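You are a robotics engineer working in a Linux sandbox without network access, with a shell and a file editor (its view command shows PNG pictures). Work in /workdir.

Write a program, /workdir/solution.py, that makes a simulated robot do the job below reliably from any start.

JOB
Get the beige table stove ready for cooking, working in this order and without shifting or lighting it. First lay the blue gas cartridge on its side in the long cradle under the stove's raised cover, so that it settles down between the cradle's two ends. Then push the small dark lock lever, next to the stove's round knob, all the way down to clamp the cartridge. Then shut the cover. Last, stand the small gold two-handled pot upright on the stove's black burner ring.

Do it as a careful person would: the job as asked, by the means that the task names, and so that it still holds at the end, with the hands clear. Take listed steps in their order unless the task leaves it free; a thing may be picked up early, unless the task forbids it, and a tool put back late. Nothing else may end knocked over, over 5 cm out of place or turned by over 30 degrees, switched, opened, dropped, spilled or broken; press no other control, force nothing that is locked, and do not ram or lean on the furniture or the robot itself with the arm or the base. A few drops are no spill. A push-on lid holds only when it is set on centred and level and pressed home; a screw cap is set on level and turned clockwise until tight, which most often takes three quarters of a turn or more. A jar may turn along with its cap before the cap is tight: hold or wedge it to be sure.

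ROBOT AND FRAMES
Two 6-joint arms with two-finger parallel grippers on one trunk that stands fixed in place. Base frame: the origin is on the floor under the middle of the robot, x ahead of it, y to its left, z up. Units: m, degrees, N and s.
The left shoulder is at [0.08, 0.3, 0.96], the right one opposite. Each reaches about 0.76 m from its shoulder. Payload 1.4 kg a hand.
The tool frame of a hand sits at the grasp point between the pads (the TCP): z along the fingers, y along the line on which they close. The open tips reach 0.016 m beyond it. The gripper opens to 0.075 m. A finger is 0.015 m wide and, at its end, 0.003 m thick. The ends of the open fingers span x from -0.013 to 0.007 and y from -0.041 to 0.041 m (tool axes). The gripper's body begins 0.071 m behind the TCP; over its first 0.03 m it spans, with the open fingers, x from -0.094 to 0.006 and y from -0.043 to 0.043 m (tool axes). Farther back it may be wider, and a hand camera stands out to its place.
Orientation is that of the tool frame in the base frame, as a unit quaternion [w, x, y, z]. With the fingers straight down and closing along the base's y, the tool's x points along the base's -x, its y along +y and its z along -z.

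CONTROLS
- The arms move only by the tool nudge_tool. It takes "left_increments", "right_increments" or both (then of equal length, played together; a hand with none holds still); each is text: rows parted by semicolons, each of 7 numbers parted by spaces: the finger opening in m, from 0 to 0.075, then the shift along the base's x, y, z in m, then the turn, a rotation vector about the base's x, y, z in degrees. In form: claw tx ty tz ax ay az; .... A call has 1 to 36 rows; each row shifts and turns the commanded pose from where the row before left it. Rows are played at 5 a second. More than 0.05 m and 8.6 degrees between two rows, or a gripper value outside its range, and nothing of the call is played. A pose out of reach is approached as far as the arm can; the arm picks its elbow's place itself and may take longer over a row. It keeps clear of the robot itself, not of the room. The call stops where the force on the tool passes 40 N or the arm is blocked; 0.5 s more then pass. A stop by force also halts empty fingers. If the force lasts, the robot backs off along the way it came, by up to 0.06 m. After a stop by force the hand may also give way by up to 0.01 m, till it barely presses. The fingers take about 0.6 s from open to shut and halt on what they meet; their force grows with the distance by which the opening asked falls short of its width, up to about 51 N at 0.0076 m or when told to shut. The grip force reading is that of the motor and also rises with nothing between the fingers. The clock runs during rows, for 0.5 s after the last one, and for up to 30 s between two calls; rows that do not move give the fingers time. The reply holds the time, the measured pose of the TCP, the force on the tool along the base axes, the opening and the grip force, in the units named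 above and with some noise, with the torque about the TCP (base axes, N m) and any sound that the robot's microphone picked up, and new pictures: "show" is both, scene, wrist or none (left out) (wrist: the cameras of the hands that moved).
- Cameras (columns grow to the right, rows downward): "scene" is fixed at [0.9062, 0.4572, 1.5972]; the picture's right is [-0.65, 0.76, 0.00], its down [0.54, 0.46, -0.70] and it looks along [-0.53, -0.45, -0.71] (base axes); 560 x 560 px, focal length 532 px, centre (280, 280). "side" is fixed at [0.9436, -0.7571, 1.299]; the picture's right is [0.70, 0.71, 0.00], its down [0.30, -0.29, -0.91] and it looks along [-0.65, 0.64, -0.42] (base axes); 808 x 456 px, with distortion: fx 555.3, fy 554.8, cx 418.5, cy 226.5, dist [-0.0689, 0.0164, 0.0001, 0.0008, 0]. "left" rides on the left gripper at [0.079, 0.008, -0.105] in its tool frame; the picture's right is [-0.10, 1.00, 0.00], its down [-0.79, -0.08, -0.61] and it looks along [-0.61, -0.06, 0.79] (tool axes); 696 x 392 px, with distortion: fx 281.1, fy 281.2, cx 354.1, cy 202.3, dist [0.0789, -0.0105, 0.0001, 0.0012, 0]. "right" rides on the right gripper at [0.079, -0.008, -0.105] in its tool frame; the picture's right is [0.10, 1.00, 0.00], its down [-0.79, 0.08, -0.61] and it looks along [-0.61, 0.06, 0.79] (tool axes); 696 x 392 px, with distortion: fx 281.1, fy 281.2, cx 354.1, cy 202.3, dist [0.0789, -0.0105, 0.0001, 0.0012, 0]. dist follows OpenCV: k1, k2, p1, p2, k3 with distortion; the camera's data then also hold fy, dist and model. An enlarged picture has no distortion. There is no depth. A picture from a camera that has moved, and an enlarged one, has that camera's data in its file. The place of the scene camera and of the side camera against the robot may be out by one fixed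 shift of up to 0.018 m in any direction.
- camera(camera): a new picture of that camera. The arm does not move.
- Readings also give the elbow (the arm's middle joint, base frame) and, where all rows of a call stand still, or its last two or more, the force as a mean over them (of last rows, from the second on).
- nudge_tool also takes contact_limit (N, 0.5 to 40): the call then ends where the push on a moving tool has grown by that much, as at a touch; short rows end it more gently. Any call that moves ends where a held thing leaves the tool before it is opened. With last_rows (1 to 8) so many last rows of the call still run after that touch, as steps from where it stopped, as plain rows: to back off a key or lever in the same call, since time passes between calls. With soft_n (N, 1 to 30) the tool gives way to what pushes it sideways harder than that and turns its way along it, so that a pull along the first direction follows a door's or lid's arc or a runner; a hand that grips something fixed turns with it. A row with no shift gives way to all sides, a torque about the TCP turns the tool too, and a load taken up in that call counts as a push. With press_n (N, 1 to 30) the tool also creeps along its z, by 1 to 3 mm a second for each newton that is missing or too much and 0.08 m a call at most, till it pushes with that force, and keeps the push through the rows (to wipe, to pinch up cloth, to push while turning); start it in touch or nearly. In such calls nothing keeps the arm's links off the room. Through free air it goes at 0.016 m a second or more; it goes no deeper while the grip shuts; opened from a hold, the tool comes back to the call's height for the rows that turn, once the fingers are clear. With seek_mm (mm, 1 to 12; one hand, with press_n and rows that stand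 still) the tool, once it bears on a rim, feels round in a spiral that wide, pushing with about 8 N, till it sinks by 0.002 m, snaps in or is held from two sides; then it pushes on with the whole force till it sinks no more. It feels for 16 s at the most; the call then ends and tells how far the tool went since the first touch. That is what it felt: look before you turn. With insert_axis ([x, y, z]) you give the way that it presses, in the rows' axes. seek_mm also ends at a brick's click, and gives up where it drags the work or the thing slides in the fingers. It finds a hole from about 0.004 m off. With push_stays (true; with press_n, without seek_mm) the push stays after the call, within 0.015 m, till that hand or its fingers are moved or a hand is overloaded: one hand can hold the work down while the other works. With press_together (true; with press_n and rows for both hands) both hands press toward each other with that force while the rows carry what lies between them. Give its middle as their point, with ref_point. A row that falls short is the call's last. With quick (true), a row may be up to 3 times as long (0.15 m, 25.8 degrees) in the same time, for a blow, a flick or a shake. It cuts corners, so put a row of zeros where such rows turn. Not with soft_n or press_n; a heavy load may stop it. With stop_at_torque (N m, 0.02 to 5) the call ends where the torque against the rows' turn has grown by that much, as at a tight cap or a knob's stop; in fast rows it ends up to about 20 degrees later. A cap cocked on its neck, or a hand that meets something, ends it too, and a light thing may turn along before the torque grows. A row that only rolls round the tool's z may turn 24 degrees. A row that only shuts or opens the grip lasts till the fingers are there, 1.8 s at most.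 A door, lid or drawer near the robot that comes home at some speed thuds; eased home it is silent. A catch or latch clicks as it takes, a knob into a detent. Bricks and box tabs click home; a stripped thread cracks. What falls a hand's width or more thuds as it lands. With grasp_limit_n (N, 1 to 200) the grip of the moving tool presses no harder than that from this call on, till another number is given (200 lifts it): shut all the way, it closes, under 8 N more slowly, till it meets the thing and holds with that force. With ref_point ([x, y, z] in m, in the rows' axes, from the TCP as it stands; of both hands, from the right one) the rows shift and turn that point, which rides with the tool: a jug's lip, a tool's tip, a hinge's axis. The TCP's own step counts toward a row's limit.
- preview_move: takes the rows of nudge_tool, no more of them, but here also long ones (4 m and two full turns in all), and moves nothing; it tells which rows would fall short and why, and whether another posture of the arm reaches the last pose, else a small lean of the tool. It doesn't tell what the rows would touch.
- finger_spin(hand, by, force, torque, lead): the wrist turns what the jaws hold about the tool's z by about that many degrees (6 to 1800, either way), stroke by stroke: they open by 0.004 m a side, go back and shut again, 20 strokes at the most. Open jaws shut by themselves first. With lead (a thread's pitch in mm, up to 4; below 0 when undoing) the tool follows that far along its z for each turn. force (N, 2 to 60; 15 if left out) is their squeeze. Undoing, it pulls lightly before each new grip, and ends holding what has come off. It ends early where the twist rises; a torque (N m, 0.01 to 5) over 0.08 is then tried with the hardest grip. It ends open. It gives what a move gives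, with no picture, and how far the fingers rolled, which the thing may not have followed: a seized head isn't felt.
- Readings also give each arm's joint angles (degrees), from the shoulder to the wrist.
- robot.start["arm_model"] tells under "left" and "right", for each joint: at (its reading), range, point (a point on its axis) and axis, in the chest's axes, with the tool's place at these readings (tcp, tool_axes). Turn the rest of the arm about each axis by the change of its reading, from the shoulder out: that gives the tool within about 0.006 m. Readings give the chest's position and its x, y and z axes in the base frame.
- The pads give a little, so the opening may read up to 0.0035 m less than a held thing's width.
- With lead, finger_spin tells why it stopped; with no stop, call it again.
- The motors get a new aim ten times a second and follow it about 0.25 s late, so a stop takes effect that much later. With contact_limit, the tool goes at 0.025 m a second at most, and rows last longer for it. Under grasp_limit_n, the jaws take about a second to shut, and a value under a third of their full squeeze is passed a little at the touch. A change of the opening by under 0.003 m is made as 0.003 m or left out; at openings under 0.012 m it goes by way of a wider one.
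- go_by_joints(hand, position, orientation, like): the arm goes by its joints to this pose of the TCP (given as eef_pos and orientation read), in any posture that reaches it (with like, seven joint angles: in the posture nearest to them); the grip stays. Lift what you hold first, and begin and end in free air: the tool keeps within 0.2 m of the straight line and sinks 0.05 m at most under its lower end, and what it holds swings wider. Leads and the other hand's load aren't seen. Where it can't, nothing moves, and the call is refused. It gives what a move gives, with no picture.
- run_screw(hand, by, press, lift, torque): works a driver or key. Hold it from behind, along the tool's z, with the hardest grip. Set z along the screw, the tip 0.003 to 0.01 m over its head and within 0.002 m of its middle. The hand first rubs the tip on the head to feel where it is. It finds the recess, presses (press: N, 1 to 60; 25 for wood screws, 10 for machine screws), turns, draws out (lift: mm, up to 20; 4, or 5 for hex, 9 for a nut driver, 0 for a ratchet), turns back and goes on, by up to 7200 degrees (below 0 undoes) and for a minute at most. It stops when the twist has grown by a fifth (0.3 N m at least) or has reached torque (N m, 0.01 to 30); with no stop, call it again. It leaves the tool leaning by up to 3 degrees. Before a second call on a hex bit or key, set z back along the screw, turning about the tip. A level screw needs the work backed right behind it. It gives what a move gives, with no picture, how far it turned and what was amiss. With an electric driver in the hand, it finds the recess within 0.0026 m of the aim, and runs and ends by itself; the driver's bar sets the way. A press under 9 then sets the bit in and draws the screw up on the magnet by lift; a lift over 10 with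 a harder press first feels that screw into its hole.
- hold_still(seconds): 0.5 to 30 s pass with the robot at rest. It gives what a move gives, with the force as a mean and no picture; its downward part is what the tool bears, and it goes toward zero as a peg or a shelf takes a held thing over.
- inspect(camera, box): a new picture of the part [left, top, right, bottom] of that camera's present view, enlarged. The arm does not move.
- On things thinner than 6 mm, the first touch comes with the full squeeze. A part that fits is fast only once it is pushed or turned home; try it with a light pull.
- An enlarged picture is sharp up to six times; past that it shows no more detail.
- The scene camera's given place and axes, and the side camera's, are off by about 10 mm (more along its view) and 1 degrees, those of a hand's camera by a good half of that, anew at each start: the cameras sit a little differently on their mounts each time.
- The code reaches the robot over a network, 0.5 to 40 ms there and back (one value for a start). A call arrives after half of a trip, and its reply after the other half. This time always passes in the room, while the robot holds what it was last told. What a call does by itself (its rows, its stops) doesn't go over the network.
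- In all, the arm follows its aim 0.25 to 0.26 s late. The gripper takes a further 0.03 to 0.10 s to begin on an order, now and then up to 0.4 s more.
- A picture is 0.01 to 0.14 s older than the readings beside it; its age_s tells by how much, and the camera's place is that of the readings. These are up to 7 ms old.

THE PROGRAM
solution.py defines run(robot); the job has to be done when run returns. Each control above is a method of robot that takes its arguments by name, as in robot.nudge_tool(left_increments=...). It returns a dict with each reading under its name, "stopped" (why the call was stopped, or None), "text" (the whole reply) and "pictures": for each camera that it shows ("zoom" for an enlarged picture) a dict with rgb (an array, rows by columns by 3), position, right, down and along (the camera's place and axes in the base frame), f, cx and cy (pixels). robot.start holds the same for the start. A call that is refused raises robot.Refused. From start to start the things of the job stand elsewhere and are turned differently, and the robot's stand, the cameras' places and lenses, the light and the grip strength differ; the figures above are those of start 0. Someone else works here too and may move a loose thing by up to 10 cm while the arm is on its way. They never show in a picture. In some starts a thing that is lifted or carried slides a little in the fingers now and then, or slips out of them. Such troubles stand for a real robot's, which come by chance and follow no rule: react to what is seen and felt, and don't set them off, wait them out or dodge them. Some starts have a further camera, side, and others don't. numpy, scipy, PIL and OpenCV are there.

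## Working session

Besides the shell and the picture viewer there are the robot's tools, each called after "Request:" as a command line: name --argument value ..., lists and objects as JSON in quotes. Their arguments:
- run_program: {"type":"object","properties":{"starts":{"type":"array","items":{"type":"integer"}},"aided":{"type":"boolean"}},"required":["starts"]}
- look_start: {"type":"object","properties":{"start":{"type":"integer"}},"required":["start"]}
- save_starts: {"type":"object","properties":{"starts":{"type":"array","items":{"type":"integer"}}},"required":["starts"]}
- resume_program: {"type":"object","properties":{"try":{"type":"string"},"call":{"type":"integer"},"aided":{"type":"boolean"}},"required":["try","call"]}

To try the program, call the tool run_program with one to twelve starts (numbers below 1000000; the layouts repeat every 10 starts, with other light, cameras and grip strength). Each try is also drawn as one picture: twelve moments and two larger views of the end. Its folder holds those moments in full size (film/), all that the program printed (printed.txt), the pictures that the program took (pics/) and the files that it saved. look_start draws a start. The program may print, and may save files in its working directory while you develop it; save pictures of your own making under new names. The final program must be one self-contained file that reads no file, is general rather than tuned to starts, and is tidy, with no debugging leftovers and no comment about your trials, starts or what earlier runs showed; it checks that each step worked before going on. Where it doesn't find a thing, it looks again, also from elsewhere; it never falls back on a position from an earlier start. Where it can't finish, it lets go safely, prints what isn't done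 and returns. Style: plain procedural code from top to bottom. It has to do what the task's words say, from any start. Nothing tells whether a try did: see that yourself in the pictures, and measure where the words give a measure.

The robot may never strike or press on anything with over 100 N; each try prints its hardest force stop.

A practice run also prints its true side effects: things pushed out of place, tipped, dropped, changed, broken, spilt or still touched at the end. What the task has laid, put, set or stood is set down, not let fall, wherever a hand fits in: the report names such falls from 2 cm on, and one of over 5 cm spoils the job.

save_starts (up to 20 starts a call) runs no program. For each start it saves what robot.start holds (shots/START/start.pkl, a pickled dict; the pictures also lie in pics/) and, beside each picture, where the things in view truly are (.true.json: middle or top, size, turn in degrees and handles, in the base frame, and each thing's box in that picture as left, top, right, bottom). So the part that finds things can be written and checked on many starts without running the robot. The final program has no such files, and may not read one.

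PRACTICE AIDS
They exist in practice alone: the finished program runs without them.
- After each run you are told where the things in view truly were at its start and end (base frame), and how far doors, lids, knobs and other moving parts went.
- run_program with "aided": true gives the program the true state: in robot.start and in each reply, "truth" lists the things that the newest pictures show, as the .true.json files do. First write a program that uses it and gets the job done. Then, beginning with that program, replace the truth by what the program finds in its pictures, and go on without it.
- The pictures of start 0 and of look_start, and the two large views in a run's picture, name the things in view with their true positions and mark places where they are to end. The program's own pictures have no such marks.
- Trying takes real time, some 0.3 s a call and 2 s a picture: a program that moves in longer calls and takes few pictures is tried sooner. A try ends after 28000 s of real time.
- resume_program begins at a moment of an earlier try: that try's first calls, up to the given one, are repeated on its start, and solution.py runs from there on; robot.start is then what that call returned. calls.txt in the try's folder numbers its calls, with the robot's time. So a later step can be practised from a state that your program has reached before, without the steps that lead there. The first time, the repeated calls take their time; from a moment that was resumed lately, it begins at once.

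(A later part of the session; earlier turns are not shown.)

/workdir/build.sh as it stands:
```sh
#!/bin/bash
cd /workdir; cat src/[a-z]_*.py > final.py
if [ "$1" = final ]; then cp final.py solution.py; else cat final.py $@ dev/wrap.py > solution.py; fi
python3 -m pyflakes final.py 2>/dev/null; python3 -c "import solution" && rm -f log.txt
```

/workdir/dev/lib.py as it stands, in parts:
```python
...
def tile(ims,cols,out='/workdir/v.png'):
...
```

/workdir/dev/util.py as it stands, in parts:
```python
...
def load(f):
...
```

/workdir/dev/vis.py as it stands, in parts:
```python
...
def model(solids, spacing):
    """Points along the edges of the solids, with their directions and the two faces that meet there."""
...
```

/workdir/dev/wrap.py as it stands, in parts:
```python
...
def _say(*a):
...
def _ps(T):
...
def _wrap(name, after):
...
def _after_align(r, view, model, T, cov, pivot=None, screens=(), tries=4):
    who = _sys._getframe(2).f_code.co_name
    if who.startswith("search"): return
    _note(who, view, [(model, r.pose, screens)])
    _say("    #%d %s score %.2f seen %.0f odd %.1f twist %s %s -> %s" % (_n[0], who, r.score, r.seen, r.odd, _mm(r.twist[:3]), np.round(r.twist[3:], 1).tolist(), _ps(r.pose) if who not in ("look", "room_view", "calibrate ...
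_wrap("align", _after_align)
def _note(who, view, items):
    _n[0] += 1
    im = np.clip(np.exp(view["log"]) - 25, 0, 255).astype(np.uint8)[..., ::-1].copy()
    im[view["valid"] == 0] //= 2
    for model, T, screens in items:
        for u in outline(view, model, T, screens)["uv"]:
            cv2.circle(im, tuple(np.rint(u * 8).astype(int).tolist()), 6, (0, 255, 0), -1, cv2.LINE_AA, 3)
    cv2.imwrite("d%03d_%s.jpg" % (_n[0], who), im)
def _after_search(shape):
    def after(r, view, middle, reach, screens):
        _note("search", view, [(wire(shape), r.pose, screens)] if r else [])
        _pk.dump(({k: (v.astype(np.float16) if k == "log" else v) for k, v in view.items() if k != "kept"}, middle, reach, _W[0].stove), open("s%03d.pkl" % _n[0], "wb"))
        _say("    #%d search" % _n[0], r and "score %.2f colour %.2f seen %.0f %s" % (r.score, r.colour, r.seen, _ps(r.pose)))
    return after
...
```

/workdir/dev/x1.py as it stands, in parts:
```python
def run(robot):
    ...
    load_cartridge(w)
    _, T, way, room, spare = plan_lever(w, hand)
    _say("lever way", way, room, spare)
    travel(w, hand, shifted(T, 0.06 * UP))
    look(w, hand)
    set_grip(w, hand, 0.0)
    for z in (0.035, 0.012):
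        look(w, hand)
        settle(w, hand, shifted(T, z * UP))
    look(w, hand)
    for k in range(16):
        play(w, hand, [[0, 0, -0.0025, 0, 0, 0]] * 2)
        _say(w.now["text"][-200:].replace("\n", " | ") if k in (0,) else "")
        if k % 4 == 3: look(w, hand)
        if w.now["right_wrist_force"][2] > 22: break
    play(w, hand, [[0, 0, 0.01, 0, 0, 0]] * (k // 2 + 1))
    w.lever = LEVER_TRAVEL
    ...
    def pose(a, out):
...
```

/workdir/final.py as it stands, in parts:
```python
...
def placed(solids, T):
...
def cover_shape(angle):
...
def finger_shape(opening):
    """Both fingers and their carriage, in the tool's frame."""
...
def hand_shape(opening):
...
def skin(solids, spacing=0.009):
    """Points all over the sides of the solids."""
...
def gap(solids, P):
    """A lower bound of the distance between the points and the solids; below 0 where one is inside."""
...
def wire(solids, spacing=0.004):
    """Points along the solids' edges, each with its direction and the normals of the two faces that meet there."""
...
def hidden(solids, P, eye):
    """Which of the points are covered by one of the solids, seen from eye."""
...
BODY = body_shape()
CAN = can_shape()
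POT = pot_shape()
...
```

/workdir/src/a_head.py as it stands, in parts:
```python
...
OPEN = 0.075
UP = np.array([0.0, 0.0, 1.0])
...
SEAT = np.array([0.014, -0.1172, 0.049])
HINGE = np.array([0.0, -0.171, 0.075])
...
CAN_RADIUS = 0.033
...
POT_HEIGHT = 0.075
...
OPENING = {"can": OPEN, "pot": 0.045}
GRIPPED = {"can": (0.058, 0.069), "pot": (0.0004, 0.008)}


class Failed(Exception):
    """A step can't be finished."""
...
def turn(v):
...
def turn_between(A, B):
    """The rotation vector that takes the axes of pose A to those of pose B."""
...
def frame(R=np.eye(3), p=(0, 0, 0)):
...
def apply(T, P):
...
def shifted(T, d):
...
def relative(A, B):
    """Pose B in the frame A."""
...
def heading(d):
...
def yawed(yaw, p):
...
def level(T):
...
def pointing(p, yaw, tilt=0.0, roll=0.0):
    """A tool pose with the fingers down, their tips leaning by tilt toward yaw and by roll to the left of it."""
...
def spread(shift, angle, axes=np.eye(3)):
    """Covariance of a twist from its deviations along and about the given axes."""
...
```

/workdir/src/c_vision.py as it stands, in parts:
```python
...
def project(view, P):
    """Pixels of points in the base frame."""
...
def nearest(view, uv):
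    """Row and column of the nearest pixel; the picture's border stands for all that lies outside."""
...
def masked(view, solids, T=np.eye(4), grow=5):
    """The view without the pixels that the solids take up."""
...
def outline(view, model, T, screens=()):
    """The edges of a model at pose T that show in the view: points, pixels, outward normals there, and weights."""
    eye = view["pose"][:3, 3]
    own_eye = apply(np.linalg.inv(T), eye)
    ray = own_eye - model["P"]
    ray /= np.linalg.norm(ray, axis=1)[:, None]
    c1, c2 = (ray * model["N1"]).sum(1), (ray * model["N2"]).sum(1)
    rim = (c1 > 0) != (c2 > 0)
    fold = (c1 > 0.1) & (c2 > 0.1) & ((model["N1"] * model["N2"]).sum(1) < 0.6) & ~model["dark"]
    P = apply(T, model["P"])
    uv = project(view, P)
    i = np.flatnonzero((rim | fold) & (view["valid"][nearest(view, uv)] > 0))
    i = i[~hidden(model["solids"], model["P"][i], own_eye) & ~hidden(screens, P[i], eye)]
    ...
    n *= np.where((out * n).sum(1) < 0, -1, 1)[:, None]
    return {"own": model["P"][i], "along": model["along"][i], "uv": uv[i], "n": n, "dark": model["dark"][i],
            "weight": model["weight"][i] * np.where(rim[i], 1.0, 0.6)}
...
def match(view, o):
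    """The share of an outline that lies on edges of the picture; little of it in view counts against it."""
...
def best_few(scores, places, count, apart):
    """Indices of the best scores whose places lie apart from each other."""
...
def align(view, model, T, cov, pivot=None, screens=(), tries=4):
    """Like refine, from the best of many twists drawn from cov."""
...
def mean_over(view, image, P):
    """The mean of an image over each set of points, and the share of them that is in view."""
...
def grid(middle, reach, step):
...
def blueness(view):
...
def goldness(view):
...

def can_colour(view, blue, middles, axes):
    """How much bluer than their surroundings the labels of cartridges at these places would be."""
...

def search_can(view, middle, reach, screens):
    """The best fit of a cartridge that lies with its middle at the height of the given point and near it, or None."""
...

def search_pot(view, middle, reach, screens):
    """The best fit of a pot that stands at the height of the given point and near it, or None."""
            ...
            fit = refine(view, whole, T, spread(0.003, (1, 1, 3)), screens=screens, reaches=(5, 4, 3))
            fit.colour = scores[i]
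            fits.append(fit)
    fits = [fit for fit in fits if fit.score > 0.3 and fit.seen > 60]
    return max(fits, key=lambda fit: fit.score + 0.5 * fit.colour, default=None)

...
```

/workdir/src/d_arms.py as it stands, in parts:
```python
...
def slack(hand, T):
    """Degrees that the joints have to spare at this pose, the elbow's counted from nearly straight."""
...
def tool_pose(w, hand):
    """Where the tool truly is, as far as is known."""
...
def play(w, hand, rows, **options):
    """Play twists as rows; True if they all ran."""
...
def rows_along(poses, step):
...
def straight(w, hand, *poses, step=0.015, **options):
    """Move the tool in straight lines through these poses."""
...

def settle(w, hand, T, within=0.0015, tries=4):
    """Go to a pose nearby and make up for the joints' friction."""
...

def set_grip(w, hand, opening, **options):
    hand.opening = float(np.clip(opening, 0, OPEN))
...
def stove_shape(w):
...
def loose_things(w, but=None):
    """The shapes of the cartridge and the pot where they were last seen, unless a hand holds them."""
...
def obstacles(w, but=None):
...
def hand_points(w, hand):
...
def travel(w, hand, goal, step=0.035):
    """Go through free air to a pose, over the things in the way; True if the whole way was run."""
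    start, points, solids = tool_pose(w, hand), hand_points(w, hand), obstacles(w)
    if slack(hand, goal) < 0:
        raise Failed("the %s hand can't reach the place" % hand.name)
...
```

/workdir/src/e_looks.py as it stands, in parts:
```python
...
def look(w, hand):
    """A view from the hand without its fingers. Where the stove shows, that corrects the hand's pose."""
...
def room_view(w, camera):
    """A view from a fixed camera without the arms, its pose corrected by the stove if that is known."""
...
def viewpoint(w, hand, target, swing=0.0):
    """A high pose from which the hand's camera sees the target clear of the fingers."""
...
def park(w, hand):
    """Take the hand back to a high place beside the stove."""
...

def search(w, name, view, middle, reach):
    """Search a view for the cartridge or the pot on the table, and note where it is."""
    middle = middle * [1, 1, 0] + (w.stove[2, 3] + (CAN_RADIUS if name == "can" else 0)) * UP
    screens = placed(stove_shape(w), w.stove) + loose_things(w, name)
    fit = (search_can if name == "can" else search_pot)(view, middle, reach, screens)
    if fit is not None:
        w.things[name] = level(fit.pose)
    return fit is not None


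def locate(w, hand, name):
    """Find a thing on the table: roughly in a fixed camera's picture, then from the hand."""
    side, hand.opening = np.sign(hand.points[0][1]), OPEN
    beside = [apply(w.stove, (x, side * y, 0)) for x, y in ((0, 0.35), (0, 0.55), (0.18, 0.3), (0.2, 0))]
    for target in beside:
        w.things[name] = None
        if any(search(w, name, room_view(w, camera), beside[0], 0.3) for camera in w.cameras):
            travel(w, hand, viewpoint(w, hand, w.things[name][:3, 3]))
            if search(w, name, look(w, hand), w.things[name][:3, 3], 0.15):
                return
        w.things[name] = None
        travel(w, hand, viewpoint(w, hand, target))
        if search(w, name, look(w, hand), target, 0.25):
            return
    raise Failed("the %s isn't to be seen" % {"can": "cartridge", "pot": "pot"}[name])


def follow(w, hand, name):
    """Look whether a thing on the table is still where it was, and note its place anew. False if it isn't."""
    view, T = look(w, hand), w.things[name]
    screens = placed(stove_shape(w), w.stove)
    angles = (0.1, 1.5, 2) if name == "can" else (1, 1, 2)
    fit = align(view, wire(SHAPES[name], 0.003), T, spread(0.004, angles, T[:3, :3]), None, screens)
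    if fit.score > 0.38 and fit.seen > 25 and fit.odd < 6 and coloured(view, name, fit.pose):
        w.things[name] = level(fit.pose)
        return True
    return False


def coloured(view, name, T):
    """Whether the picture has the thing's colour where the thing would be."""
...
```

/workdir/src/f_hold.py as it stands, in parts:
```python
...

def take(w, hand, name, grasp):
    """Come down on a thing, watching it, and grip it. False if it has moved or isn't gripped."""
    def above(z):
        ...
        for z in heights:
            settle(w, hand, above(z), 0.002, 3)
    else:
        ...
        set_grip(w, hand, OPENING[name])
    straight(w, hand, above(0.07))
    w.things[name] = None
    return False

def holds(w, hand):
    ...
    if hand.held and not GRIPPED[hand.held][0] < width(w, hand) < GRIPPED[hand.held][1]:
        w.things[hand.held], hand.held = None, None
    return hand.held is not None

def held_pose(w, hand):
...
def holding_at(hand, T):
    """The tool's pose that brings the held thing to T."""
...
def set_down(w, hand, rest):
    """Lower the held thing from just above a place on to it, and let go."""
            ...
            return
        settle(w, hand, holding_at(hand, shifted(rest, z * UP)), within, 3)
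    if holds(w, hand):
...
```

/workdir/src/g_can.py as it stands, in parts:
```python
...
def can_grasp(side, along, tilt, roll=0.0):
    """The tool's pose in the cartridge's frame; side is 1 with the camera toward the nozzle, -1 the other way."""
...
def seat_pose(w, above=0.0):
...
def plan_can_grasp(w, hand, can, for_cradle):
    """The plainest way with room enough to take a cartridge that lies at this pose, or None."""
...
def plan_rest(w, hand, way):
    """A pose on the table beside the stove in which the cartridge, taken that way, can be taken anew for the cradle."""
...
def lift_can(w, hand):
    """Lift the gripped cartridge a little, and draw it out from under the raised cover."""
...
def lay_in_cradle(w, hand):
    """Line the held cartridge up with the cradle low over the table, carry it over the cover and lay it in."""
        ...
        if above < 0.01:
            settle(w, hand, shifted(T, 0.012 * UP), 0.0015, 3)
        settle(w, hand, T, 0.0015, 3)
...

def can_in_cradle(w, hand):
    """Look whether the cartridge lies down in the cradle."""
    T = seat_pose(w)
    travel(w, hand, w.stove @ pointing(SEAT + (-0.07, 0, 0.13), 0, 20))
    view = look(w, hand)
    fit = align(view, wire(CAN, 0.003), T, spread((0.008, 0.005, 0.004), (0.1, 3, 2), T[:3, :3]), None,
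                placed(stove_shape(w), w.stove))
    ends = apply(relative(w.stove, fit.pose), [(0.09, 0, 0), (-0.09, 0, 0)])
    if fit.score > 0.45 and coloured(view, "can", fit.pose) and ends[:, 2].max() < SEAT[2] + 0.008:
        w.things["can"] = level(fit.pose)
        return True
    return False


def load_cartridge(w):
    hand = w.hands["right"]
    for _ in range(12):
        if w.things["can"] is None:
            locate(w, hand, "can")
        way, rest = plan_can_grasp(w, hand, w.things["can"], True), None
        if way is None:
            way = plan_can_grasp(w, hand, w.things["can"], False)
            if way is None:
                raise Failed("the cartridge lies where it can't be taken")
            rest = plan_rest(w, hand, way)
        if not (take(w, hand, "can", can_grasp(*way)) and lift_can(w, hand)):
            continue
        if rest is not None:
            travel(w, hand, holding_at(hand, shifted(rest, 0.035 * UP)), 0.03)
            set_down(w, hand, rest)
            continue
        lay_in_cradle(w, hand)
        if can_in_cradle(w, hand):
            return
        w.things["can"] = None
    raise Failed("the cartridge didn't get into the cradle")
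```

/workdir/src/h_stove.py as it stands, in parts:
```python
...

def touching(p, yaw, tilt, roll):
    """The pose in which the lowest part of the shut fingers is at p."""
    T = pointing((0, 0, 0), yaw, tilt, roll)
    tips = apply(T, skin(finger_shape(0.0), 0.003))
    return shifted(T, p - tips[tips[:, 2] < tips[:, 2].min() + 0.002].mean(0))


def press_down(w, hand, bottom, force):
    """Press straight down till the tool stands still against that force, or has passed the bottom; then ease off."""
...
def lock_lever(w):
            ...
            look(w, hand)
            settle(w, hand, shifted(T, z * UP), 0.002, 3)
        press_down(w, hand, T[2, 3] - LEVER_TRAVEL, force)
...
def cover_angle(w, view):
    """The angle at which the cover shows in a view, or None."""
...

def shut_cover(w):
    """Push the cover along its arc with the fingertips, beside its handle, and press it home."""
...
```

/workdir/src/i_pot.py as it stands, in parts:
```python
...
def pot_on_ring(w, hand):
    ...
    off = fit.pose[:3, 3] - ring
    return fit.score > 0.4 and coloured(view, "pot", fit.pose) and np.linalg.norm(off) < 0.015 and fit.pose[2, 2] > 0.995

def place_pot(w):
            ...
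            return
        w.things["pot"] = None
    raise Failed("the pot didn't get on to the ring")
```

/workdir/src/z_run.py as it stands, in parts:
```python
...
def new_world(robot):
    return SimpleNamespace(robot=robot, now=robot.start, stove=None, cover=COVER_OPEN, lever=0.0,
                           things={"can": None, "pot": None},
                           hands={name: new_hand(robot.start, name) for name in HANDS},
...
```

```bash
cd /workdir; python3 - <<'E'
s=open('src/c_vision.py').read()
s=s.replace('"along": model["along"][i], ','')
a=s.index("def search_can"); b=s.index("def search_pot")
s=s[:a]+'''def median_colour(view, P, screens=()):
    """The median redness and blueness at those of the points that show; not numbers if too few do."""
    row, col = nearest(view, project(view, P))
    ok = (view["valid"][row, col] > 0) & ~hidden(screens, P, view["pose"][:3, 3])
    if ok.mean() < 0.2:
        return np.full(2, np.nan)
    return np.median(view["log"][row[ok], col[ok]] @ np.array([[1, 0, 0], [-1, 0.5, 0.5]]).T, axis=0)


def can_surface(view, T, start, end, screens):
    """The colour of a stretch of a cartridge's side."""
    eye = apply(np.linalg.inv(T), view["pose"][:3, 3])
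    angles = np.arctan2(eye[2], eye[1]) + np.radians(np.arange(-40, 41, 10))
    P = [(x, CAN_RADIUS * np.cos(a), CAN_RADIUS * np.sin(a)) for x in np.arange(start, end, 0.003) for a in angles]
    return median_colour(view, apply(T, P), screens)


def fit_can(view, T, cov, pivot=None, screens=(), tries=4):
    """Align a cartridge. The cream band between its label and its nozzle tells its ends apart: band is 1 where
    that shows in its place, -1 where it doesn't, and 0 where the place is out of sight."""
    fit = align(view, wire(CAN, 0.003), T, cov, pivot, screens, tries)
    step = (can_surface(view, fit.pose, 0.041, 0.057, screens) - can_surface(view, fit.pose, 0.005, 0.031, screens))[0]
    fit.band = int(step > 0.22) - int(step <= 0.22)
    return fit


def search_can(view, middle, reach, screens):
    """The best fit of a cartridge that lies with its middle at the height of the given point and near it, or None."""
    blue, bare = blueness(view), masked(view, screens, grow=2)
    spots, yaws = grid(middle, reach, 0.01), np.arange(0, 360, 10)
    axes = np.c_[np.cos(np.radians(yaws)), np.sin(np.radians(yaws)), 0 * yaws]
    scores = np.concatenate([can_colour(bare, blue, spots, np.tile(a, (len(spots), 1))) for a in axes])
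    spots, axes = np.tile(spots, (len(axes), 1)), np.repeat(axes, len(spots), 0)
    fits = []
    for i in best_few(scores, spots - 0.028 * axes, 4, 0.035):
        T = yawed(heading(axes[i]), spots[i])
        for U in (T, T @ yawed(180, (-0.056, 0, 0))) if scores[i] > max(0.08, 0.5 * scores.max()) else ():
            fit = fit_can(view, U, spread((0.016, 0.007, 0.007), (0.1, 1, 6), U[:3, :3]), None, screens, 3)
            table = median_colour(bare, grid(middle - CAN_RADIUS * UP, 0.2, 0.01))
            darker, bluer = (can_surface(view, fit.pose, -0.085, 0.03, screens) - table) * [-1, 1]
            fit.merit = fit.score + 0.2 * fit.band + 0.3 * min(bluer, 0.5) + 0.3 * min(darker, 0.4)
            fit.sure = fit.band > 0 and fit.score > 0.45 and fit.merit > 0.85
            if fit.score > 0.36 and fit.seen > 40 and bluer > 0.15 and fit.merit > 0.6:
                fits.append(fit)
    return max(fits, key=lambda fit: fit.merit, default=None)


'''+s[b:]
s=s.replace('''            fit.colour = scores[i]
            fits.append(fit)
    fits = [fit for fit in fits if fit.score > 0.3 and fit.seen > 60]
    return max(fits, key=lambda fit: fit.score + 0.5 * fit.colour, default=None)''','''            fit.merit = fit.score + 0.5 * scores[i]
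            fit.sure = fit.score > 0.4 and golden(view, fit.pose)
            if fit.score > 0.3 and fit.seen > 60:
                fits.append(fit)
    return max(fits, key=lambda fit: fit.merit, default=None)''')
s=s.replace('''def can_colour(''','''def golden(view, T):
    """Whether the picture has the pot's colour where a pot at this pose would be."""
    return mean_over(view, goldness(view), apply(T, grid(POT_HEIGHT * UP, 0.045, 0.009)))[0] > 0.42


def can_colour(''')
open('src/c_vision.py','w').write(s)

s=open('src/e_looks.py').read()
a=s.index("def search(w")
s=s[:a]+'''def search(w, name, view, middle, reach):
    """The best fit in a view of the cartridge or the pot on the table, or None."""
    middle = middle * [1, 1, 0] + (w.stove[2, 3] + (CAN_RADIUS if name == "can" else 0)) * UP
    screens = placed(stove_shape(w), w.stove) + loose_things(w, name)
    return (search_can if name == "can" else search_pot)(view, middle, reach, screens)


def inspect_place(w, hand, name, place, reach):
    """Search round a place on the table from the hand; what is in doubt gets more looks from other sides."""
    side = np.sign(hand.points[0][1])
    for swing in (0, -30, 30):
        x, y, _ = apply(np.linalg.inv(w.stove), place)
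        beside = apply(w.stove, (x, side * max(side * y, 0.35 if swing == 0 else 0.29), 0))
        travel(w, hand, viewpoint(w, hand, beside, side * swing))
        fit = search(w, name, look(w, hand), place, reach)
        if fit is None:
            return False
        if fit.sure:
            w.things[name] = level(fit.pose)
            return True
        place, reach = fit.pose[:3, 3], 0.1
    return False


def locate(w, hand, name):
    """Find a thing on the table: where it was last, where a fixed camera suggests, or anywhere on the hand's side."""
    side, hand.opening = np.sign(hand.points[0][1]), OPEN
    if name in w.last and inspect_place(w, hand, name, w.last[name], 0.2):
        return
    places = [apply(w.stove, (x, side * y, 0)) for x, y in ((0, 0.35), (-0.05, 0.55), (0.15, 0.4))]
    park(w, hand)
    for camera in w.cameras:
        fit = search(w, name, room_view(w, camera), places[0], 0.3)
        if fit is not None and inspect_place(w, hand, name, fit.pose[:3, 3], 0.15):
            return
    if not any(inspect_place(w, hand, name, place, 0.28) for place in places):
        raise Failed("the %s isn't to be seen" % {"can": "cartridge", "pot": "pot"}[name])


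def lose(w, name, near):
    """Note that a thing isn't where it was thought to be."""
    w.things[name], w.last[name] = None, near[:3, 3]


def follow(w, hand, name):
    """Look whether a thing on the table is still where it was, and note its place anew. False if it isn't."""
    view, T = look(w, hand), w.things[name]
    screens = placed(stove_shape(w), w.stove)
    if name == "can":
        fit = fit_can(view, T, spread((0.006, 0.004, 0.004), (0.1, 1.5, 2), T[:3, :3]), None, screens)
        there = fit.band >= 0
    else:
        fit = align(view, wire(POT, 0.003), T, spread(0.004, (1, 1, 2)), None, screens)
        there = golden(view, fit.pose)
    if there and fit.score > 0.38 and fit.seen > 25 and fit.odd < 6:
        w.things[name] = level(fit.pose)
        return True
    return False


'''
open('src/e_looks.py','w').write(s)

s=open('src/d_arms.py').read()
a=s.index("def settle"); b=s.index("def set_grip")
s=s[:a]+'''def settle(w, hand, T, within=0.002, tries=3):
    """Go to a pose nearby and make up for the joints' friction. Where something is in the way, ease off."""
    for attempt in range(tries):
        before = tool_pose(w, hand)
        miss = T[:3, 3] - before[:3, 3]
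        if np.linalg.norm(miss) < within and np.linalg.norm(turn_between(before, T)) < 1.2:
            return
        if not straight(w, hand, T):
            return
        if attempt and np.linalg.norm(T[:3, 3] - tool_pose(w, hand)[:3, 3]) > max(0.009, 0.8 * np.linalg.norm(miss)):
            play(w, hand, rows_along([np.eye(4), frame(p=-1.5 * miss)], 0.015))
            return


'''+s[b:]
s=s.replace('''    start, points, solids = tool_pose(w, hand), hand_points(w, hand), obstacles(w)
''','''    start, points, solids = tool_pose(w, hand), hand_points(w, hand), obstacles(w)
''')
open('src/d_arms.py','w').write(s)

s=open('src/f_hold.py').read()
s=s.replace("settle(w, hand, above(z), 0.002, 3)","settle(w, hand, above(z))")
s=s.replace('''    straight(w, hand, above(0.07))
    w.things[name] = None
''','''    straight(w, hand, above(0.03), step=0.008)
    straight(w, hand, above(0.07))
    lose(w, name, w.things[name])
''')
s=s.replace('''        w.things[hand.held], hand.held = None, None
''','''        lose(w, hand.held, held_pose(w, hand))
        hand.held = None
''')
s=s.replace("z * UP)), within, 3)","z * UP)), within)")
s=s.replace('''def take(w''','''def touching(p, yaw, tilt, roll):
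    """The pose in which the lowest part of the shut fingers is at p."""
    T = pointing((0, 0, 0), yaw, tilt, roll)
    tips = apply(T, skin(finger_shape(0.0), 0.003))
    return shifted(T, p - tips[tips[:, 2] < tips[:, 2].min() + 0.002].mean(0))


def take(w''')
open('src/f_hold.py','w').write(s)

s=open('src/g_can.py').read()
s=s.replace(", 0.0015, 3)",", 0.0015)")
a=s.index("def can_in_cradle")
s=s[:a]+'''def can_in_cradle(w, hand):
    """Look whether the cartridge lies down in the cradle."""
    T, hand.opening = seat_pose(w), OPEN
    travel(w, hand, w.stove @ pointing(SEAT + (-0.07, 0, 0.13), 0, 20))
    fit = fit_can(look(w, hand), T, spread((0.008, 0.005, 0.004), (0.1, 3, 2), T[:3, :3]), None,
                  placed(stove_shape(w), w.stove))
    ends = apply(relative(w.stove, fit.pose), [(0.09, 0, 0), (-0.09, 0, 0)])
    if fit.score > 0.45 and fit.band > 0 and ends[:, 2].max() < SEAT[2] + 0.008:
        w.things["can"] = level(fit.pose)
        return True
    lose(w, "can", fit.pose)
    return False


def roll_out(w, hand):
    """Roll a cartridge that lies too far under the cover away from the stove, with the fingertips on top of it."""
    can, points, solids = w.things["can"], skin(hand_shape(0.0)), placed(stove_shape(w), w.stove)
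    away = can[:3, 1] * np.sign(can[:3, 1] @ -w.stove[:3, 1])
    for inset, along, (yaw, tilt) in product((0.014, 0.005, -0.004), (-0.01, 0.02, -0.04, 0.05, -0.07),
                                             ((90, 10), (120, 30))):
        top = apply(can, (along, 0, np.sqrt(CAN_RADIUS ** 2 - inset ** 2) - 0.004)) - inset * away
        T = touching(top, heading(away) + yaw, tilt, 50)
        path = [shifted(T, out * away + up * UP) for out, up in ((0.06, 0.06), (0.015, 0.016), (0, 0), (0.075, 0))]
        if all(slack(hand, U) > 4 and gap(solids, apply(U, points)) > 0.006 for U in path):
            break
    else:
        raise Failed("the cartridge lies where it can't be taken")
    travel(w, hand, path[0])
    if follow(w, hand, "can"):
        moved = w.things["can"][:3, 3] - can[:3, 3]
        set_grip(w, hand, 0.0)
        for T in path[1:3]:
            settle(w, hand, shifted(T, moved), 0.003, 2)
        straight(w, hand, shifted(path[3], moved), shifted(path[3], 0.04 * UP), step=0.008)
    lose(w, "can", can)


def load_cartridge(w):
    hand = w.hands["right"]
    for _ in range(14):
        if w.things["can"] is None:
            locate(w, hand, "can")
        way, rest = plan_can_grasp(w, hand, w.things["can"], True), None
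        if way is None:
            way = plan_can_grasp(w, hand, w.things["can"], False)
            if way is None:
                roll_out(w, hand)
                continue
            rest = plan_rest(w, hand, way)
        if not (take(w, hand, "can", can_grasp(*way)) and lift_can(w, hand)):
            continue
        if rest is not None:
            travel(w, hand, holding_at(hand, shifted(rest, 0.035 * UP)), 0.03)
            set_down(w, hand, rest)
            continue
        lay_in_cradle(w, hand)
        if can_in_cradle(w, hand):
            return
    raise Failed("the cartridge didn't get into the cradle")


'''
open('src/g_can.py','w').write(s)

s=open('src/h_stove.py').read()
a=s.index("def touching"); b=s.index("def press_down")
s=s[:a]+s[b:]
s=s.replace("shifted(T, z * UP), 0.002, 3)","shifted(T, z * UP))")
a=s.index("def shut_cover")
s=s[:a]+'''def astride(w, angle, out=0.0):
    """The tool's pose with the cover's edge between the fingers, beside the handle, and on the inner one's pad."""
    edge = apply(frame(turn([angle, 0, 0]), HINGE), (-0.075, 0.097 + out, 0.016))
    return w.stove @ pointing(edge, 0, 30, np.clip(0.6 * (angle - 90), -20, 20)) @ frame(p=(0, -ASTRIDE / 2, -0.002))


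def shut_cover(w):
    """Lead the cover along its arc between the fingers: the outer one pushes it over, the inner one eases it home."""
    hand = w.hands["right"]
    for _ in range(3):
        start = max(w.cover - 7, 12)
        travel(w, hand, astride(w, start, 0.045))
        set_grip(w, hand, ASTRIDE)
        for out in (0.025, 0.0):
            look(w, hand)
            settle(w, hand, astride(w, start, out))
        for begin, end in ((start, 65), (65, 35), (35, 12), (12, 0)):
            angles = np.linspace(min(begin, start), min(end, start), 6)[1:]
            straight(w, hand, *[astride(w, angle) for angle in angles], step=0.008)
        straight(w, hand, shifted(astride(w, 0), 0.02 * w.stove[:3, 1] + 0.004 * UP), step=0.006)
        straight(w, hand, shifted(tool_pose(w, hand), 0.05 * UP))
        w.cover, hand.opening = 0.0, OPEN
        travel(w, hand, w.stove @ pointing(SEAT + (-0.1, 0.0, 0.16), 0, 20))
        angle = cover_angle(w, look(w, hand))
        if angle is not None:
            if angle < 4:
                return
            w.cover = angle
    raise Failed("the cover didn't shut")


'''
open('src/h_stove.py','w').write(s)
s=open('src/a_head.py').read()
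s=s.replace('''GRIPPED = {"can": (0.058, 0.069), "pot": (0.0004, 0.008)}
''','''GRIPPED = {"can": (0.058, 0.069), "pot": (0.0008, 0.011)}
ASTRIDE = 0.026
''')
open('src/a_head.py','w').write(s)
s=open('src/i_pot.py').read()
s=s.replace('coloured(view, "pot", fit.pose)','golden(view, fit.pose)').replace('''        w.things["pot"] = None
''','''        lose(w, "pot", ring)
''')
open('src/i_pot.py','w').write(s)
s=open('src/z_run.py').read()
s=s.replace('''things={"can": None, "pot": None},''','''things={"can": None, "pot": None}, last={},''')
open('src/z_run.py','w').write(s)
s=open('dev/wrap.py').read()
s=s.replace('''"score %.2f colour %.2f seen %.0f %s" % (r.score, r.colour, r.seen, _ps(r.pose))''','''"score %.2f merit %.2f sure %d seen %.0f %s" % (r.score, r.merit, r.sure, r.seen, _ps(r.pose))''')
s=s.replace('''    who = _sys._getframe(2).f_code.co_name
    if who.startswith''','''    who = _sys._getframe(2).f_code.co_name
    if who == "fit_can": who = _sys._getframe(4).f_code.co_name
    if who.startswith''')
s=s.replace('''def _note(''','''def _after_fit_can(r, *a, **k):
    if not _sys._getframe(2).f_code.co_name.startswith("search"): _say("      band", r.band)
_wrap("fit_can", _after_fit_can)
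def _note(''')
open('dev/wrap.py','w').write(s)
E
./build.sh; cat > dev/t9.py <<'E'
exec(open('/workdir/dev/lib.py').read())
fs=sorted(glob.glob('runs/00[6-9]*/s0*.pkl'))
fs=[f for f in fs if 'start3' not in f or int(f[-7:-4])<30]
for f in fs:
    view,middle,reach,stove=pickle.load(open(f,'rb')); view['log']=view['log'].astype(np.float32); view['kept']={}
    if middle[2]-stove[2,3]<0.01: continue
    screens=placed(BODY+cover_shape(115),stove); t=time.time()
    fit=search_can(view,middle,reach,screens)
    if fit is None: print(f,None); continue
    U=relative(stove,fit.pose)
    print(f[5:-4],view['log'].shape[1],np.round(U[:3,3]*1000),'%4d s%.2f m%.2f band %d sure %d %.1fs'%(heading(U[:3,0]),fit.score,fit.merit,fit.band,fit.sure,time.time()-t))
E
python3 dev/t9.py
```

```text
006_start1/s004 560 [  25. -299.   33.]  168 s0.61 m0.88 band 0 sure 0 2.4s
006_start1/s006 696 [  19. -301.   38.]  168 s0.76 m1.23 band 1 sure 1 2.2s
006_start1/s018 560 [ 197. -277.   24.]   71 s0.37 m0.79 band 1 sure 0 2.2s
006_start1/s020 696 [  38. -264.   32.]  169 s0.64 m0.91 band 0 sure 0 1.8s
006_start1/s040 560 [ -47. -320.   31.] -178 s0.67 m0.85 band 0 sure 0 2.0s
006_start1/s042 696 [ -57. -319.   41.] -178 s0.74 m1.20 band 1 sure 1 2.0s
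009_start0/s006 560 [  28. -338.   33.]   -3 s0.66 m1.13 band 1 sure 1 2.0s
009_start0/s008 696 [  15. -340.   43.]   -4 s0.70 m1.16 band 1 sure 1 2.2s
009_start3/s006 560 [   1. -286.   41.] -137 s0.68 m1.13 band 1 sure 1 2.9s
009_start3/s008 696 [  -8. -285.   43.] -137 s0.60 m1.03 band 1 sure 1 3.0s
009_start3/s016 560 [  51. -184.   33.]   50 s0.38 m0.79 band 1 sure 0 3.7s
009_start3/s018 696 [ -14. -278.   42.] -138 s0.63 m1.03 band 1 sure 1 3.4s
009_start3/s026 560 [  45. -203.   34.] -137 s0.49 m0.86 band 1 sure 1 3.7s
009_start3/s028 696 [ -22. -261.   33.] -137 s0.56 m0.97 band 1 sure 1 2.9s
009_start4/s006 560 [  44. -280.   34.]  -40 s0.72 m1.18 band 1 sure 1 4.1s
009_start4/s008 696 [  30. -279.   45.]  -41 s0.66 m1.11 band 1 sure 1 3.8s
009_start4/s012 560 [ 177. -419.   34.]  -89 s0.55 m0.71 band 0 sure 0 3.5s
runs/009_start4/s014.pkl None
```

```bash
cd /workdir; python3 - <<'E'
s=open('src/e_looks.py').read()
a=s.index("def search(w"); b=s.index("def inspect_place")
s=s[:a]+'''def search(w, name, view, middle, reach):
    """The best fit in a view of the cartridge or the pot, moved along the line of sight on to the table; or None."""
    middle = middle * [1, 1, 0] + (w.stove[2, 3] + (CAN_RADIUS if name == "can" else 0)) * UP
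    screens = placed(stove_shape(w), w.stove) + loose_things(w, name)
    fit = (search_can if name == "can" else search_pot)(view, middle, reach, screens)
    if fit is not None:
        ray = fit.pose[:3, 3] - view["pose"][:3, 3]
        fit.pose = shifted(level(fit.pose), ray * (middle[2] - fit.pose[2, 3]) / ray[2])
    return fit


'''+s[b:]
s=s.replace('''            w.things[name] = level(fit.pose)
            return True
        place''','''            w.things[name] = fit.pose
            return True
        place''')
open('src/e_looks.py','w').write(s)
E
./build.sh; cat > dev/sum.py <<'E'
import sys,glob,re
# summary of runs: events only
for d in sorted(glob.glob('/workdir/runs/%s_start*'%sys.argv[1]),key=lambda d:int(d.split('start')[-1])):
    L=open(d+'/log.txt').read().split('\n'); ev=[]
    for l in L:
        t=re.match(r'\s+t([\d.]+) ',l)
        if 'STOP' in l: ev.append('STOP@%s %s'%(t.group(1),l.split('STOP')[1][-45:]))
        if 'heard' in l: ev.append('%s@%s'%(l.split('heard:')[1].strip()[:20],t.group(1)))
        if 'out of reach' in l: ev.append('reach@'+t.group(1))
        if re.match(r' = (follow|take|calibrate|can_in_cradle|pot_on_ring) False',l): ev.append(l[3:].replace(' False','!'))
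        if l.startswith(' = take True'): ev.append('take')
        if l.startswith(' = lever_depth') or l.startswith(' = cover_angle'): ev.append(l[3:].replace('_depth','').replace('_angle',''))
        if 'roll_out(travel' in l: ev.append('rollout')
        if 'Failed' in l and 'raise' not in l or 'Error' in l: ev.append(l[:80])
    sc=lambda k:[float(x) for x in re.findall(r'#\d+ %s score ([\d.]+)'%k,'\n'.join(L))]
    print(d.split('/')[-1],'|',', '.join(ev),'| min',' '.join('%s %.2f'%(k[:5],min(sc(k))) for k in ('calibrate','look','follow','check_grip','can_in_cradle','pot_on_ring') if sc(k)))
E
```

```text
(no output)
```

Request:
run_program --starts '[0,3,4,6]'

```text
start 0: the program ran to its end; ended at 254 s after 147 calls; force stops 1, the hardest at 40 N; side effects: none; picture: runs/010_start0/film.png
truly, at the start (base frame, m): gas cartridge middle [0.541, -0.336, 0.813], turned 86.0 degrees; cartridge bay top [0.533, -0.115, 0.796], turned -90.0 degrees; cartridge lock lever middle [0.375, -0.084, 0.834], slid to 0.0 (shut 0.0, open 0.028); cartridge cover middle [0.522, -0.203, 0.891], turned to 115.0 degrees (shut 0.0, open 115.0); small pot middle [0.465, 0.363, 0.818], turned -13.0 degrees; table stove ring top [0.522, 0.05, 0.895], turned -90.0 degrees; floor fan vanes middle [0.112, -0.736, 0.99], turned to 0.0 degrees (shut 0.0, open 180.0); table stove middle [0.522, 0.002, 0.837], turned -90.0 degrees; steel rice bowl middle [0.695, 0.435, 0.808], turned -90.0 degrees; rice measure middle [0.69, 0.57, 0.815], turned -90.0 degrees; table stove gas inlet middle [0.426, -0.115, 0.829], slid to -0.0 (shut 0.0, open 0.009); table stove knob middle [0.378, -0.13, 0.822], turned to 0.0 degrees (shut 0.0, open 150.0)
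truly, at the end (base frame, m): gas cartridge middle [0.521, -0.115, 0.829], turned -90.0 degrees; cartridge lock lever middle [0.375, -0.084, 0.806], slid to 0.0278 (shut 0.0, open 0.028); cartridge cover middle [0.522, -0.122, 0.87], turned to -0.0 degrees (shut 0.0, open 115.0); small pot middle [0.517, 0.051, 0.933], turned 22.0 degrees; table stove ring top [0.522, 0.05, 0.895], turned -90.0 degrees; table stove knob middle [0.379, -0.13, 0.822], turned to 0.0 degrees (shut 0.0, open 150.0); table stove gas inlet middle [0.422, -0.115, 0.829], slid to 0.0037 (shut 0.0, open 0.009); floor fan vanes middle [0.112, -0.736, 0.99], turned to 0.0 degrees (shut 0.0, open 180.0)
truly, parts that move: cartridge lock lever slides from 0 (shut) to 28 (open) mm: 0 at the start, 0 to 27.9 on the way, 27.8 at the end; cartridge cover turns from 0 (shut) to 115 (open) degrees: 115 at the start, -0 to 115 on the way, -0 at the end; floor fan vanes turns from 0 (shut) to 180 (open) degrees: 0 at the start, 0 to 0 on the way, 0 at the end; table stove gas inlet slides from 0 (shut) to 9 (open) mm: -0 at the start, -0 to 3.9 on the way, 3.7 at the end; table stove knob turns from 0 (shut) to 150 (open) degrees: 0 at the start, 0 to 0 on the way, 0 at the end; cartridge clamp plate slides from 0 (shut) to 28 (open) mm: 0 at the start, 0 to 27.9 on the way, 27.8 at the end; rice cooker cook key slides from 0 (shut) to 2 (open) mm: -0 at the start, -0 to -0 on the way, -0 at the end

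start 3: the program ran to its end; ended at 280 s after 159 calls; force stops 0; side effects: none; picture: runs/010_start3/film.png
truly, at the start (base frame, m): gas cartridge middle [0.525, -0.275, 0.813], turned -48.0 degrees; cartridge bay top [0.533, -0.115, 0.796], turned -90.0 degrees; cartridge lock lever middle [0.375, -0.084, 0.834], slid to 0.0 (shut 0.0, open 0.028); cartridge cover middle [0.522, -0.203, 0.891], turned to 115.0 degrees (shut 0.0, open 115.0); small pot middle [0.489, 0.442, 0.818], turned 159.0 degrees; table stove ring top [0.522, 0.05, 0.895], turned -90.0 degrees; table stove middle [0.522, 0.002, 0.837], turned -90.0 degrees; steel rice bowl middle [0.695, 0.435, 0.808], turned -90.0 degrees; rice measure middle [0.69, 0.57, 0.815], turned -90.0 degrees; table stove gas inlet middle [0.426, -0.115, 0.829], slid to -0.0 (shut 0.0, open 0.009); table stove knob middle [0.378, -0.13, 0.822], turned to 0.0 degrees (shut 0.0, open 150.0); rice cooker cook key middle [0.797, 0.48, 0.842], slid to -0.0 (shut 0.0, open 0.002); lettuce leaf middle [0.741, -0.485, 0.787], turned -10.0 degrees
truly, at the end (base frame, m): gas cartridge middle [0.52, -0.114, 0.829], turned -90.0 degrees; cartridge bay top [0.533, -0.115, 0.796], turned -90.0 degrees; cartridge lock lever middle [0.375, -0.084, 0.806], slid to 0.0278 (shut 0.0, open 0.028); cartridge cover middle [0.522, -0.122, 0.87], turned to -0.0 degrees (shut 0.0, open 115.0); small pot middle [0.521, 0.049, 0.933], turned -169.0 degrees; table stove ring top [0.522, 0.05, 0.895], turned -90.0 degrees; table stove knob middle [0.379, -0.13, 0.822], turned to 0.0 degrees (shut 0.0, open 150.0); table stove gas inlet middle [0.422, -0.115, 0.829], slid to 0.0037 (shut 0.0, open 0.009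)
truly, parts that move: cartridge lock lever slides from 0 (shut) to 28 (open) mm: 0 at the start, 0 to 28 on the way, 27.8 at the end; cartridge cover turns from 0 (shut) to 115 (open) degrees: 115 at the start, -0 to 115 on the way, -0 at the end; table stove gas inlet slides from 0 (shut) to 9 (open) mm: -0 at the start, -0 to 3.9 on the way, 3.7 at the end; table stove knob turns from 0 (shut) to 150 (open) degrees: 0 at the start, 0 to 0 on the way, 0 at the end; rice cooker cook key slides from 0 (shut) to 2 (open) mm: -0 at the start, -0 to -0 on the way, -0 at the end; cartridge clamp plate slides from 0 (shut) to 28 (open) mm: 0 at the start, 0 to 28 on the way, 27.8 at the end; rice cooker lid turns from 0 (shut) to 100 (open) degrees: -0 at the start, -0 to -0 on the way, -0 at the end

start 4: the program ran to its end; ended at 286 s after 165 calls; force stops 0; side effects: none; picture: runs/010_start4/film.png
truly, at the start (base frame, m): gas cartridge middle [0.559, -0.223, 0.813], turned 49.0 degrees; cartridge bay top [0.533, -0.065, 0.796], turned -90.0 degrees; cartridge lock lever middle [0.375, -0.034, 0.834], slid to 0.0 (shut 0.0, open 0.028); cartridge cover middle [0.522, -0.153, 0.891], turned to 115.0 degrees (shut 0.0, open 115.0); small pot middle [0.516, 0.417, 0.818], turned -3.0 degrees; table stove ring top [0.522, 0.1, 0.895], turned -90.0 degrees; table stove knob middle [0.378, -0.08, 0.822], turned to 0.0 degrees (shut 0.0, open 150.0); table stove gas inlet middle [0.426, -0.065, 0.829], slid to -0.0 (shut 0.0, open 0.009); table stove middle [0.522, 0.052, 0.837], turned -90.0 degrees; cartridge clamp plate middle [0.644, -0.065, 0.825], slid to 0.0 (shut 0.0, open 0.028); lettuce leaf middle [0.74, -0.33, 0.79],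 turned -10.0 degrees; steel rice bowl middle [0.695, 0.485, 0.808], turned -90.0 degrees; basket middle [0.74, -0.385, 0.8], turned -90.0 degrees; lettuce leaf middle [0.741, -0.435, 0.787], turned -10.0 degrees; chilli pouch middle [0.73, -0.14, 0.79], turned 0.0 degrees; kelp pouch middle [0.73, -0.14, 0.783], turned 0.0 degrees
truly, at the end (base frame, m): gas cartridge middle [0.52, -0.064, 0.829], turned -90.0 degrees; cartridge lock lever middle [0.375, -0.034, 0.806], slid to 0.0278 (shut 0.0, open 0.028); cartridge cover middle [0.522, -0.072, 0.87], turned to -0.0 degrees (shut 0.0, open 115.0); small pot middle [0.519, 0.103, 0.933], turned 21.0 degrees; table stove ring top [0.522, 0.1, 0.895], turned -90.0 degrees; table stove knob middle [0.379, -0.08, 0.822], turned to 0.0 degrees (shut 0.0, open 150.0); table stove gas inlet middle [0.422, -0.065, 0.829], slid to 0.0037 (shut 0.0, open 0.009); table stove middle [0.522, 0.052, 0.837], turned -90.0 degrees
truly, parts that move: cartridge lock lever slides from 0 (shut) to 28 (open) mm: 0 at the start, 0 to 28 on the way, 27.8 at the end; cartridge cover turns from 0 (shut) to 115 (open) degrees: 115 at the start, -0 to 115 on the way, -0 at the end; table stove knob turns from 0 (shut) to 150 (open) degrees: 0 at the start, 0 to 0 on the way, 0 at the end; table stove gas inlet slides from 0 (shut) to 9 (open) mm: -0 at the start, -0 to 3.9 on the way, 3.7 at the end; cartridge clamp plate slides from 0 (shut) to 28 (open) mm: 0 at the start, 0 to 28 on the way, 27.7 at the end; rice cooker cook key slides from 0 (shut) to 2 (open) mm: -0 at the start, -0 to -0 on the way, -0 at the end; rice cooker lid turns from 0 (shut) to 100 (open) degrees: -0 at the start, -0 to -0 on the way, -0 at the end

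start 6: the program ran to its end; ended at 246 s after 138 calls; force stops 0; side effects: none; picture: runs/010_start6/film.png
truly, at the start (base frame, m): gas cartridge middle [0.492, -0.264, 0.813], turned -102.0 degrees; cartridge bay top [0.483, -0.115, 0.796], turned -90.0 degrees; cartridge lock lever middle [0.325, -0.084, 0.834], slid to 0.0 (shut 0.0, open 0.028); cartridge cover middle [0.472, -0.203, 0.891], turned to 115.0 degrees (shut 0.0, open 115.0); small pot middle [0.44, 0.447, 0.818], turned 81.0 degrees; table stove ring top [0.472, 0.05, 0.895], turned -90.0 degrees; table stove knob middle [0.328, -0.13, 0.822], turned to 0.0 degrees (shut 0.0, open 150.0); table stove gas inlet middle [0.376, -0.115, 0.829], slid to -0.0 (shut 0.0, open 0.009); table stove middle [0.472, 0.002, 0.837], turned -90.0 degrees; cartridge clamp plate middle [0.594, -0.115, 0.825], slid to 0.0 (shut 0.0, open 0.028); steel rice bowl middle [0.645, 0.435, 0.808], turned -90.0 degrees; lettuce leaf middle [0.69, -0.38, 0.79], turned -10.0 degrees; chilli pouch middle [0.68, -0.19, 0.79], turned 0.0 degrees; kelp pouch middle [0.68, -0.19, 0.783], turned 0.0 degrees; basket middle [0.69, -0.435, 0.8], turned -90.0 degrees; rice measure middle [0.64, 0.57, 0.815], turned -90.0 degrees
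truly, at the end (base frame, m): gas cartridge middle [0.47, -0.116, 0.829], turned -90.0 degrees; cartridge lock lever middle [0.325, -0.084, 0.806], slid to 0.0277 (shut 0.0, open 0.028); cartridge cover middle [0.472, -0.122, 0.87], turned to -0.0 degrees (shut 0.0, open 115.0); small pot middle [0.472, 0.05, 0.933], turned 27.0 degrees; table stove ring top [0.472, 0.05, 0.895], turned -90.0 degrees; table stove knob middle [0.329, -0.13, 0.822], turned to 0.0 degrees (shut 0.0, open 150.0); table stove gas inlet middle [0.372, -0.115, 0.829], slid to 0.0037 (shut 0.0, open 0.009)
truly, parts that move: cartridge lock lever slides from 0 (shut) to 28 (open) mm: 0 at the start, 0 to 28 on the way, 27.7 at the end; cartridge cover turns from 0 (shut) to 115 (open) degrees: 115 at the start, -0 to 115 on the way, -0 at the end; table stove knob turns from 0 (shut) to 150 (open) degrees: 0 at the start, 0 to 0 on the way, 0 at the end; table stove gas inlet slides from 0 (shut) to 9 (open) mm: -0 at the start, -0 to 3.9 on the way, 3.7 at the end; cartridge clamp plate slides from 0 (shut) to 28 (open) mm: 0 at the start, 0 to 28 on the way, 27.8 at the end; floor fan vanes turns from 0 (shut) to 180 (open) degrees: 0 at the start, 0 to 0 on the way, 0 at the end; rice cooker cook key slides from 0 (shut) to 2 (open) mm: -0 at the start, -0 to -0 on the way, -0 at the end
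```

```bash
cd /workdir; python3 dev/sum.py 010
```

```text
010_start0 | take, take, STOP@155.6 ); the commanded pose is now the measured one, lever 0.029, thud@181.9, cover 0.0, take, reach@246.6 | min calib 0.63 look 0.00 follo 0.54 check 0.50 can_i 0.70 pot_o 0.56
010_start3 | take, take, lever 0.028, thud@181.8, cover 0.0, follow!, take!, take | min calib 0.70 look 0.46 follo 0.24 check 0.50 can_i 0.69 pot_o 0.56
010_start4 | take, follow!, take!, take, lever 0.028, thud@218.4, cover 0.0, take | min calib 0.61 look 0.00 follo 0.50 check 0.50 can_i 0.77 pot_o 0.53
010_start6 | take, take, lever 0.028, thud@175.1, cover 0.0, take | min calib 0.65 look 0.00 follo 0.55 check 0.46 can_i 0.79 pot_o 0.58
```

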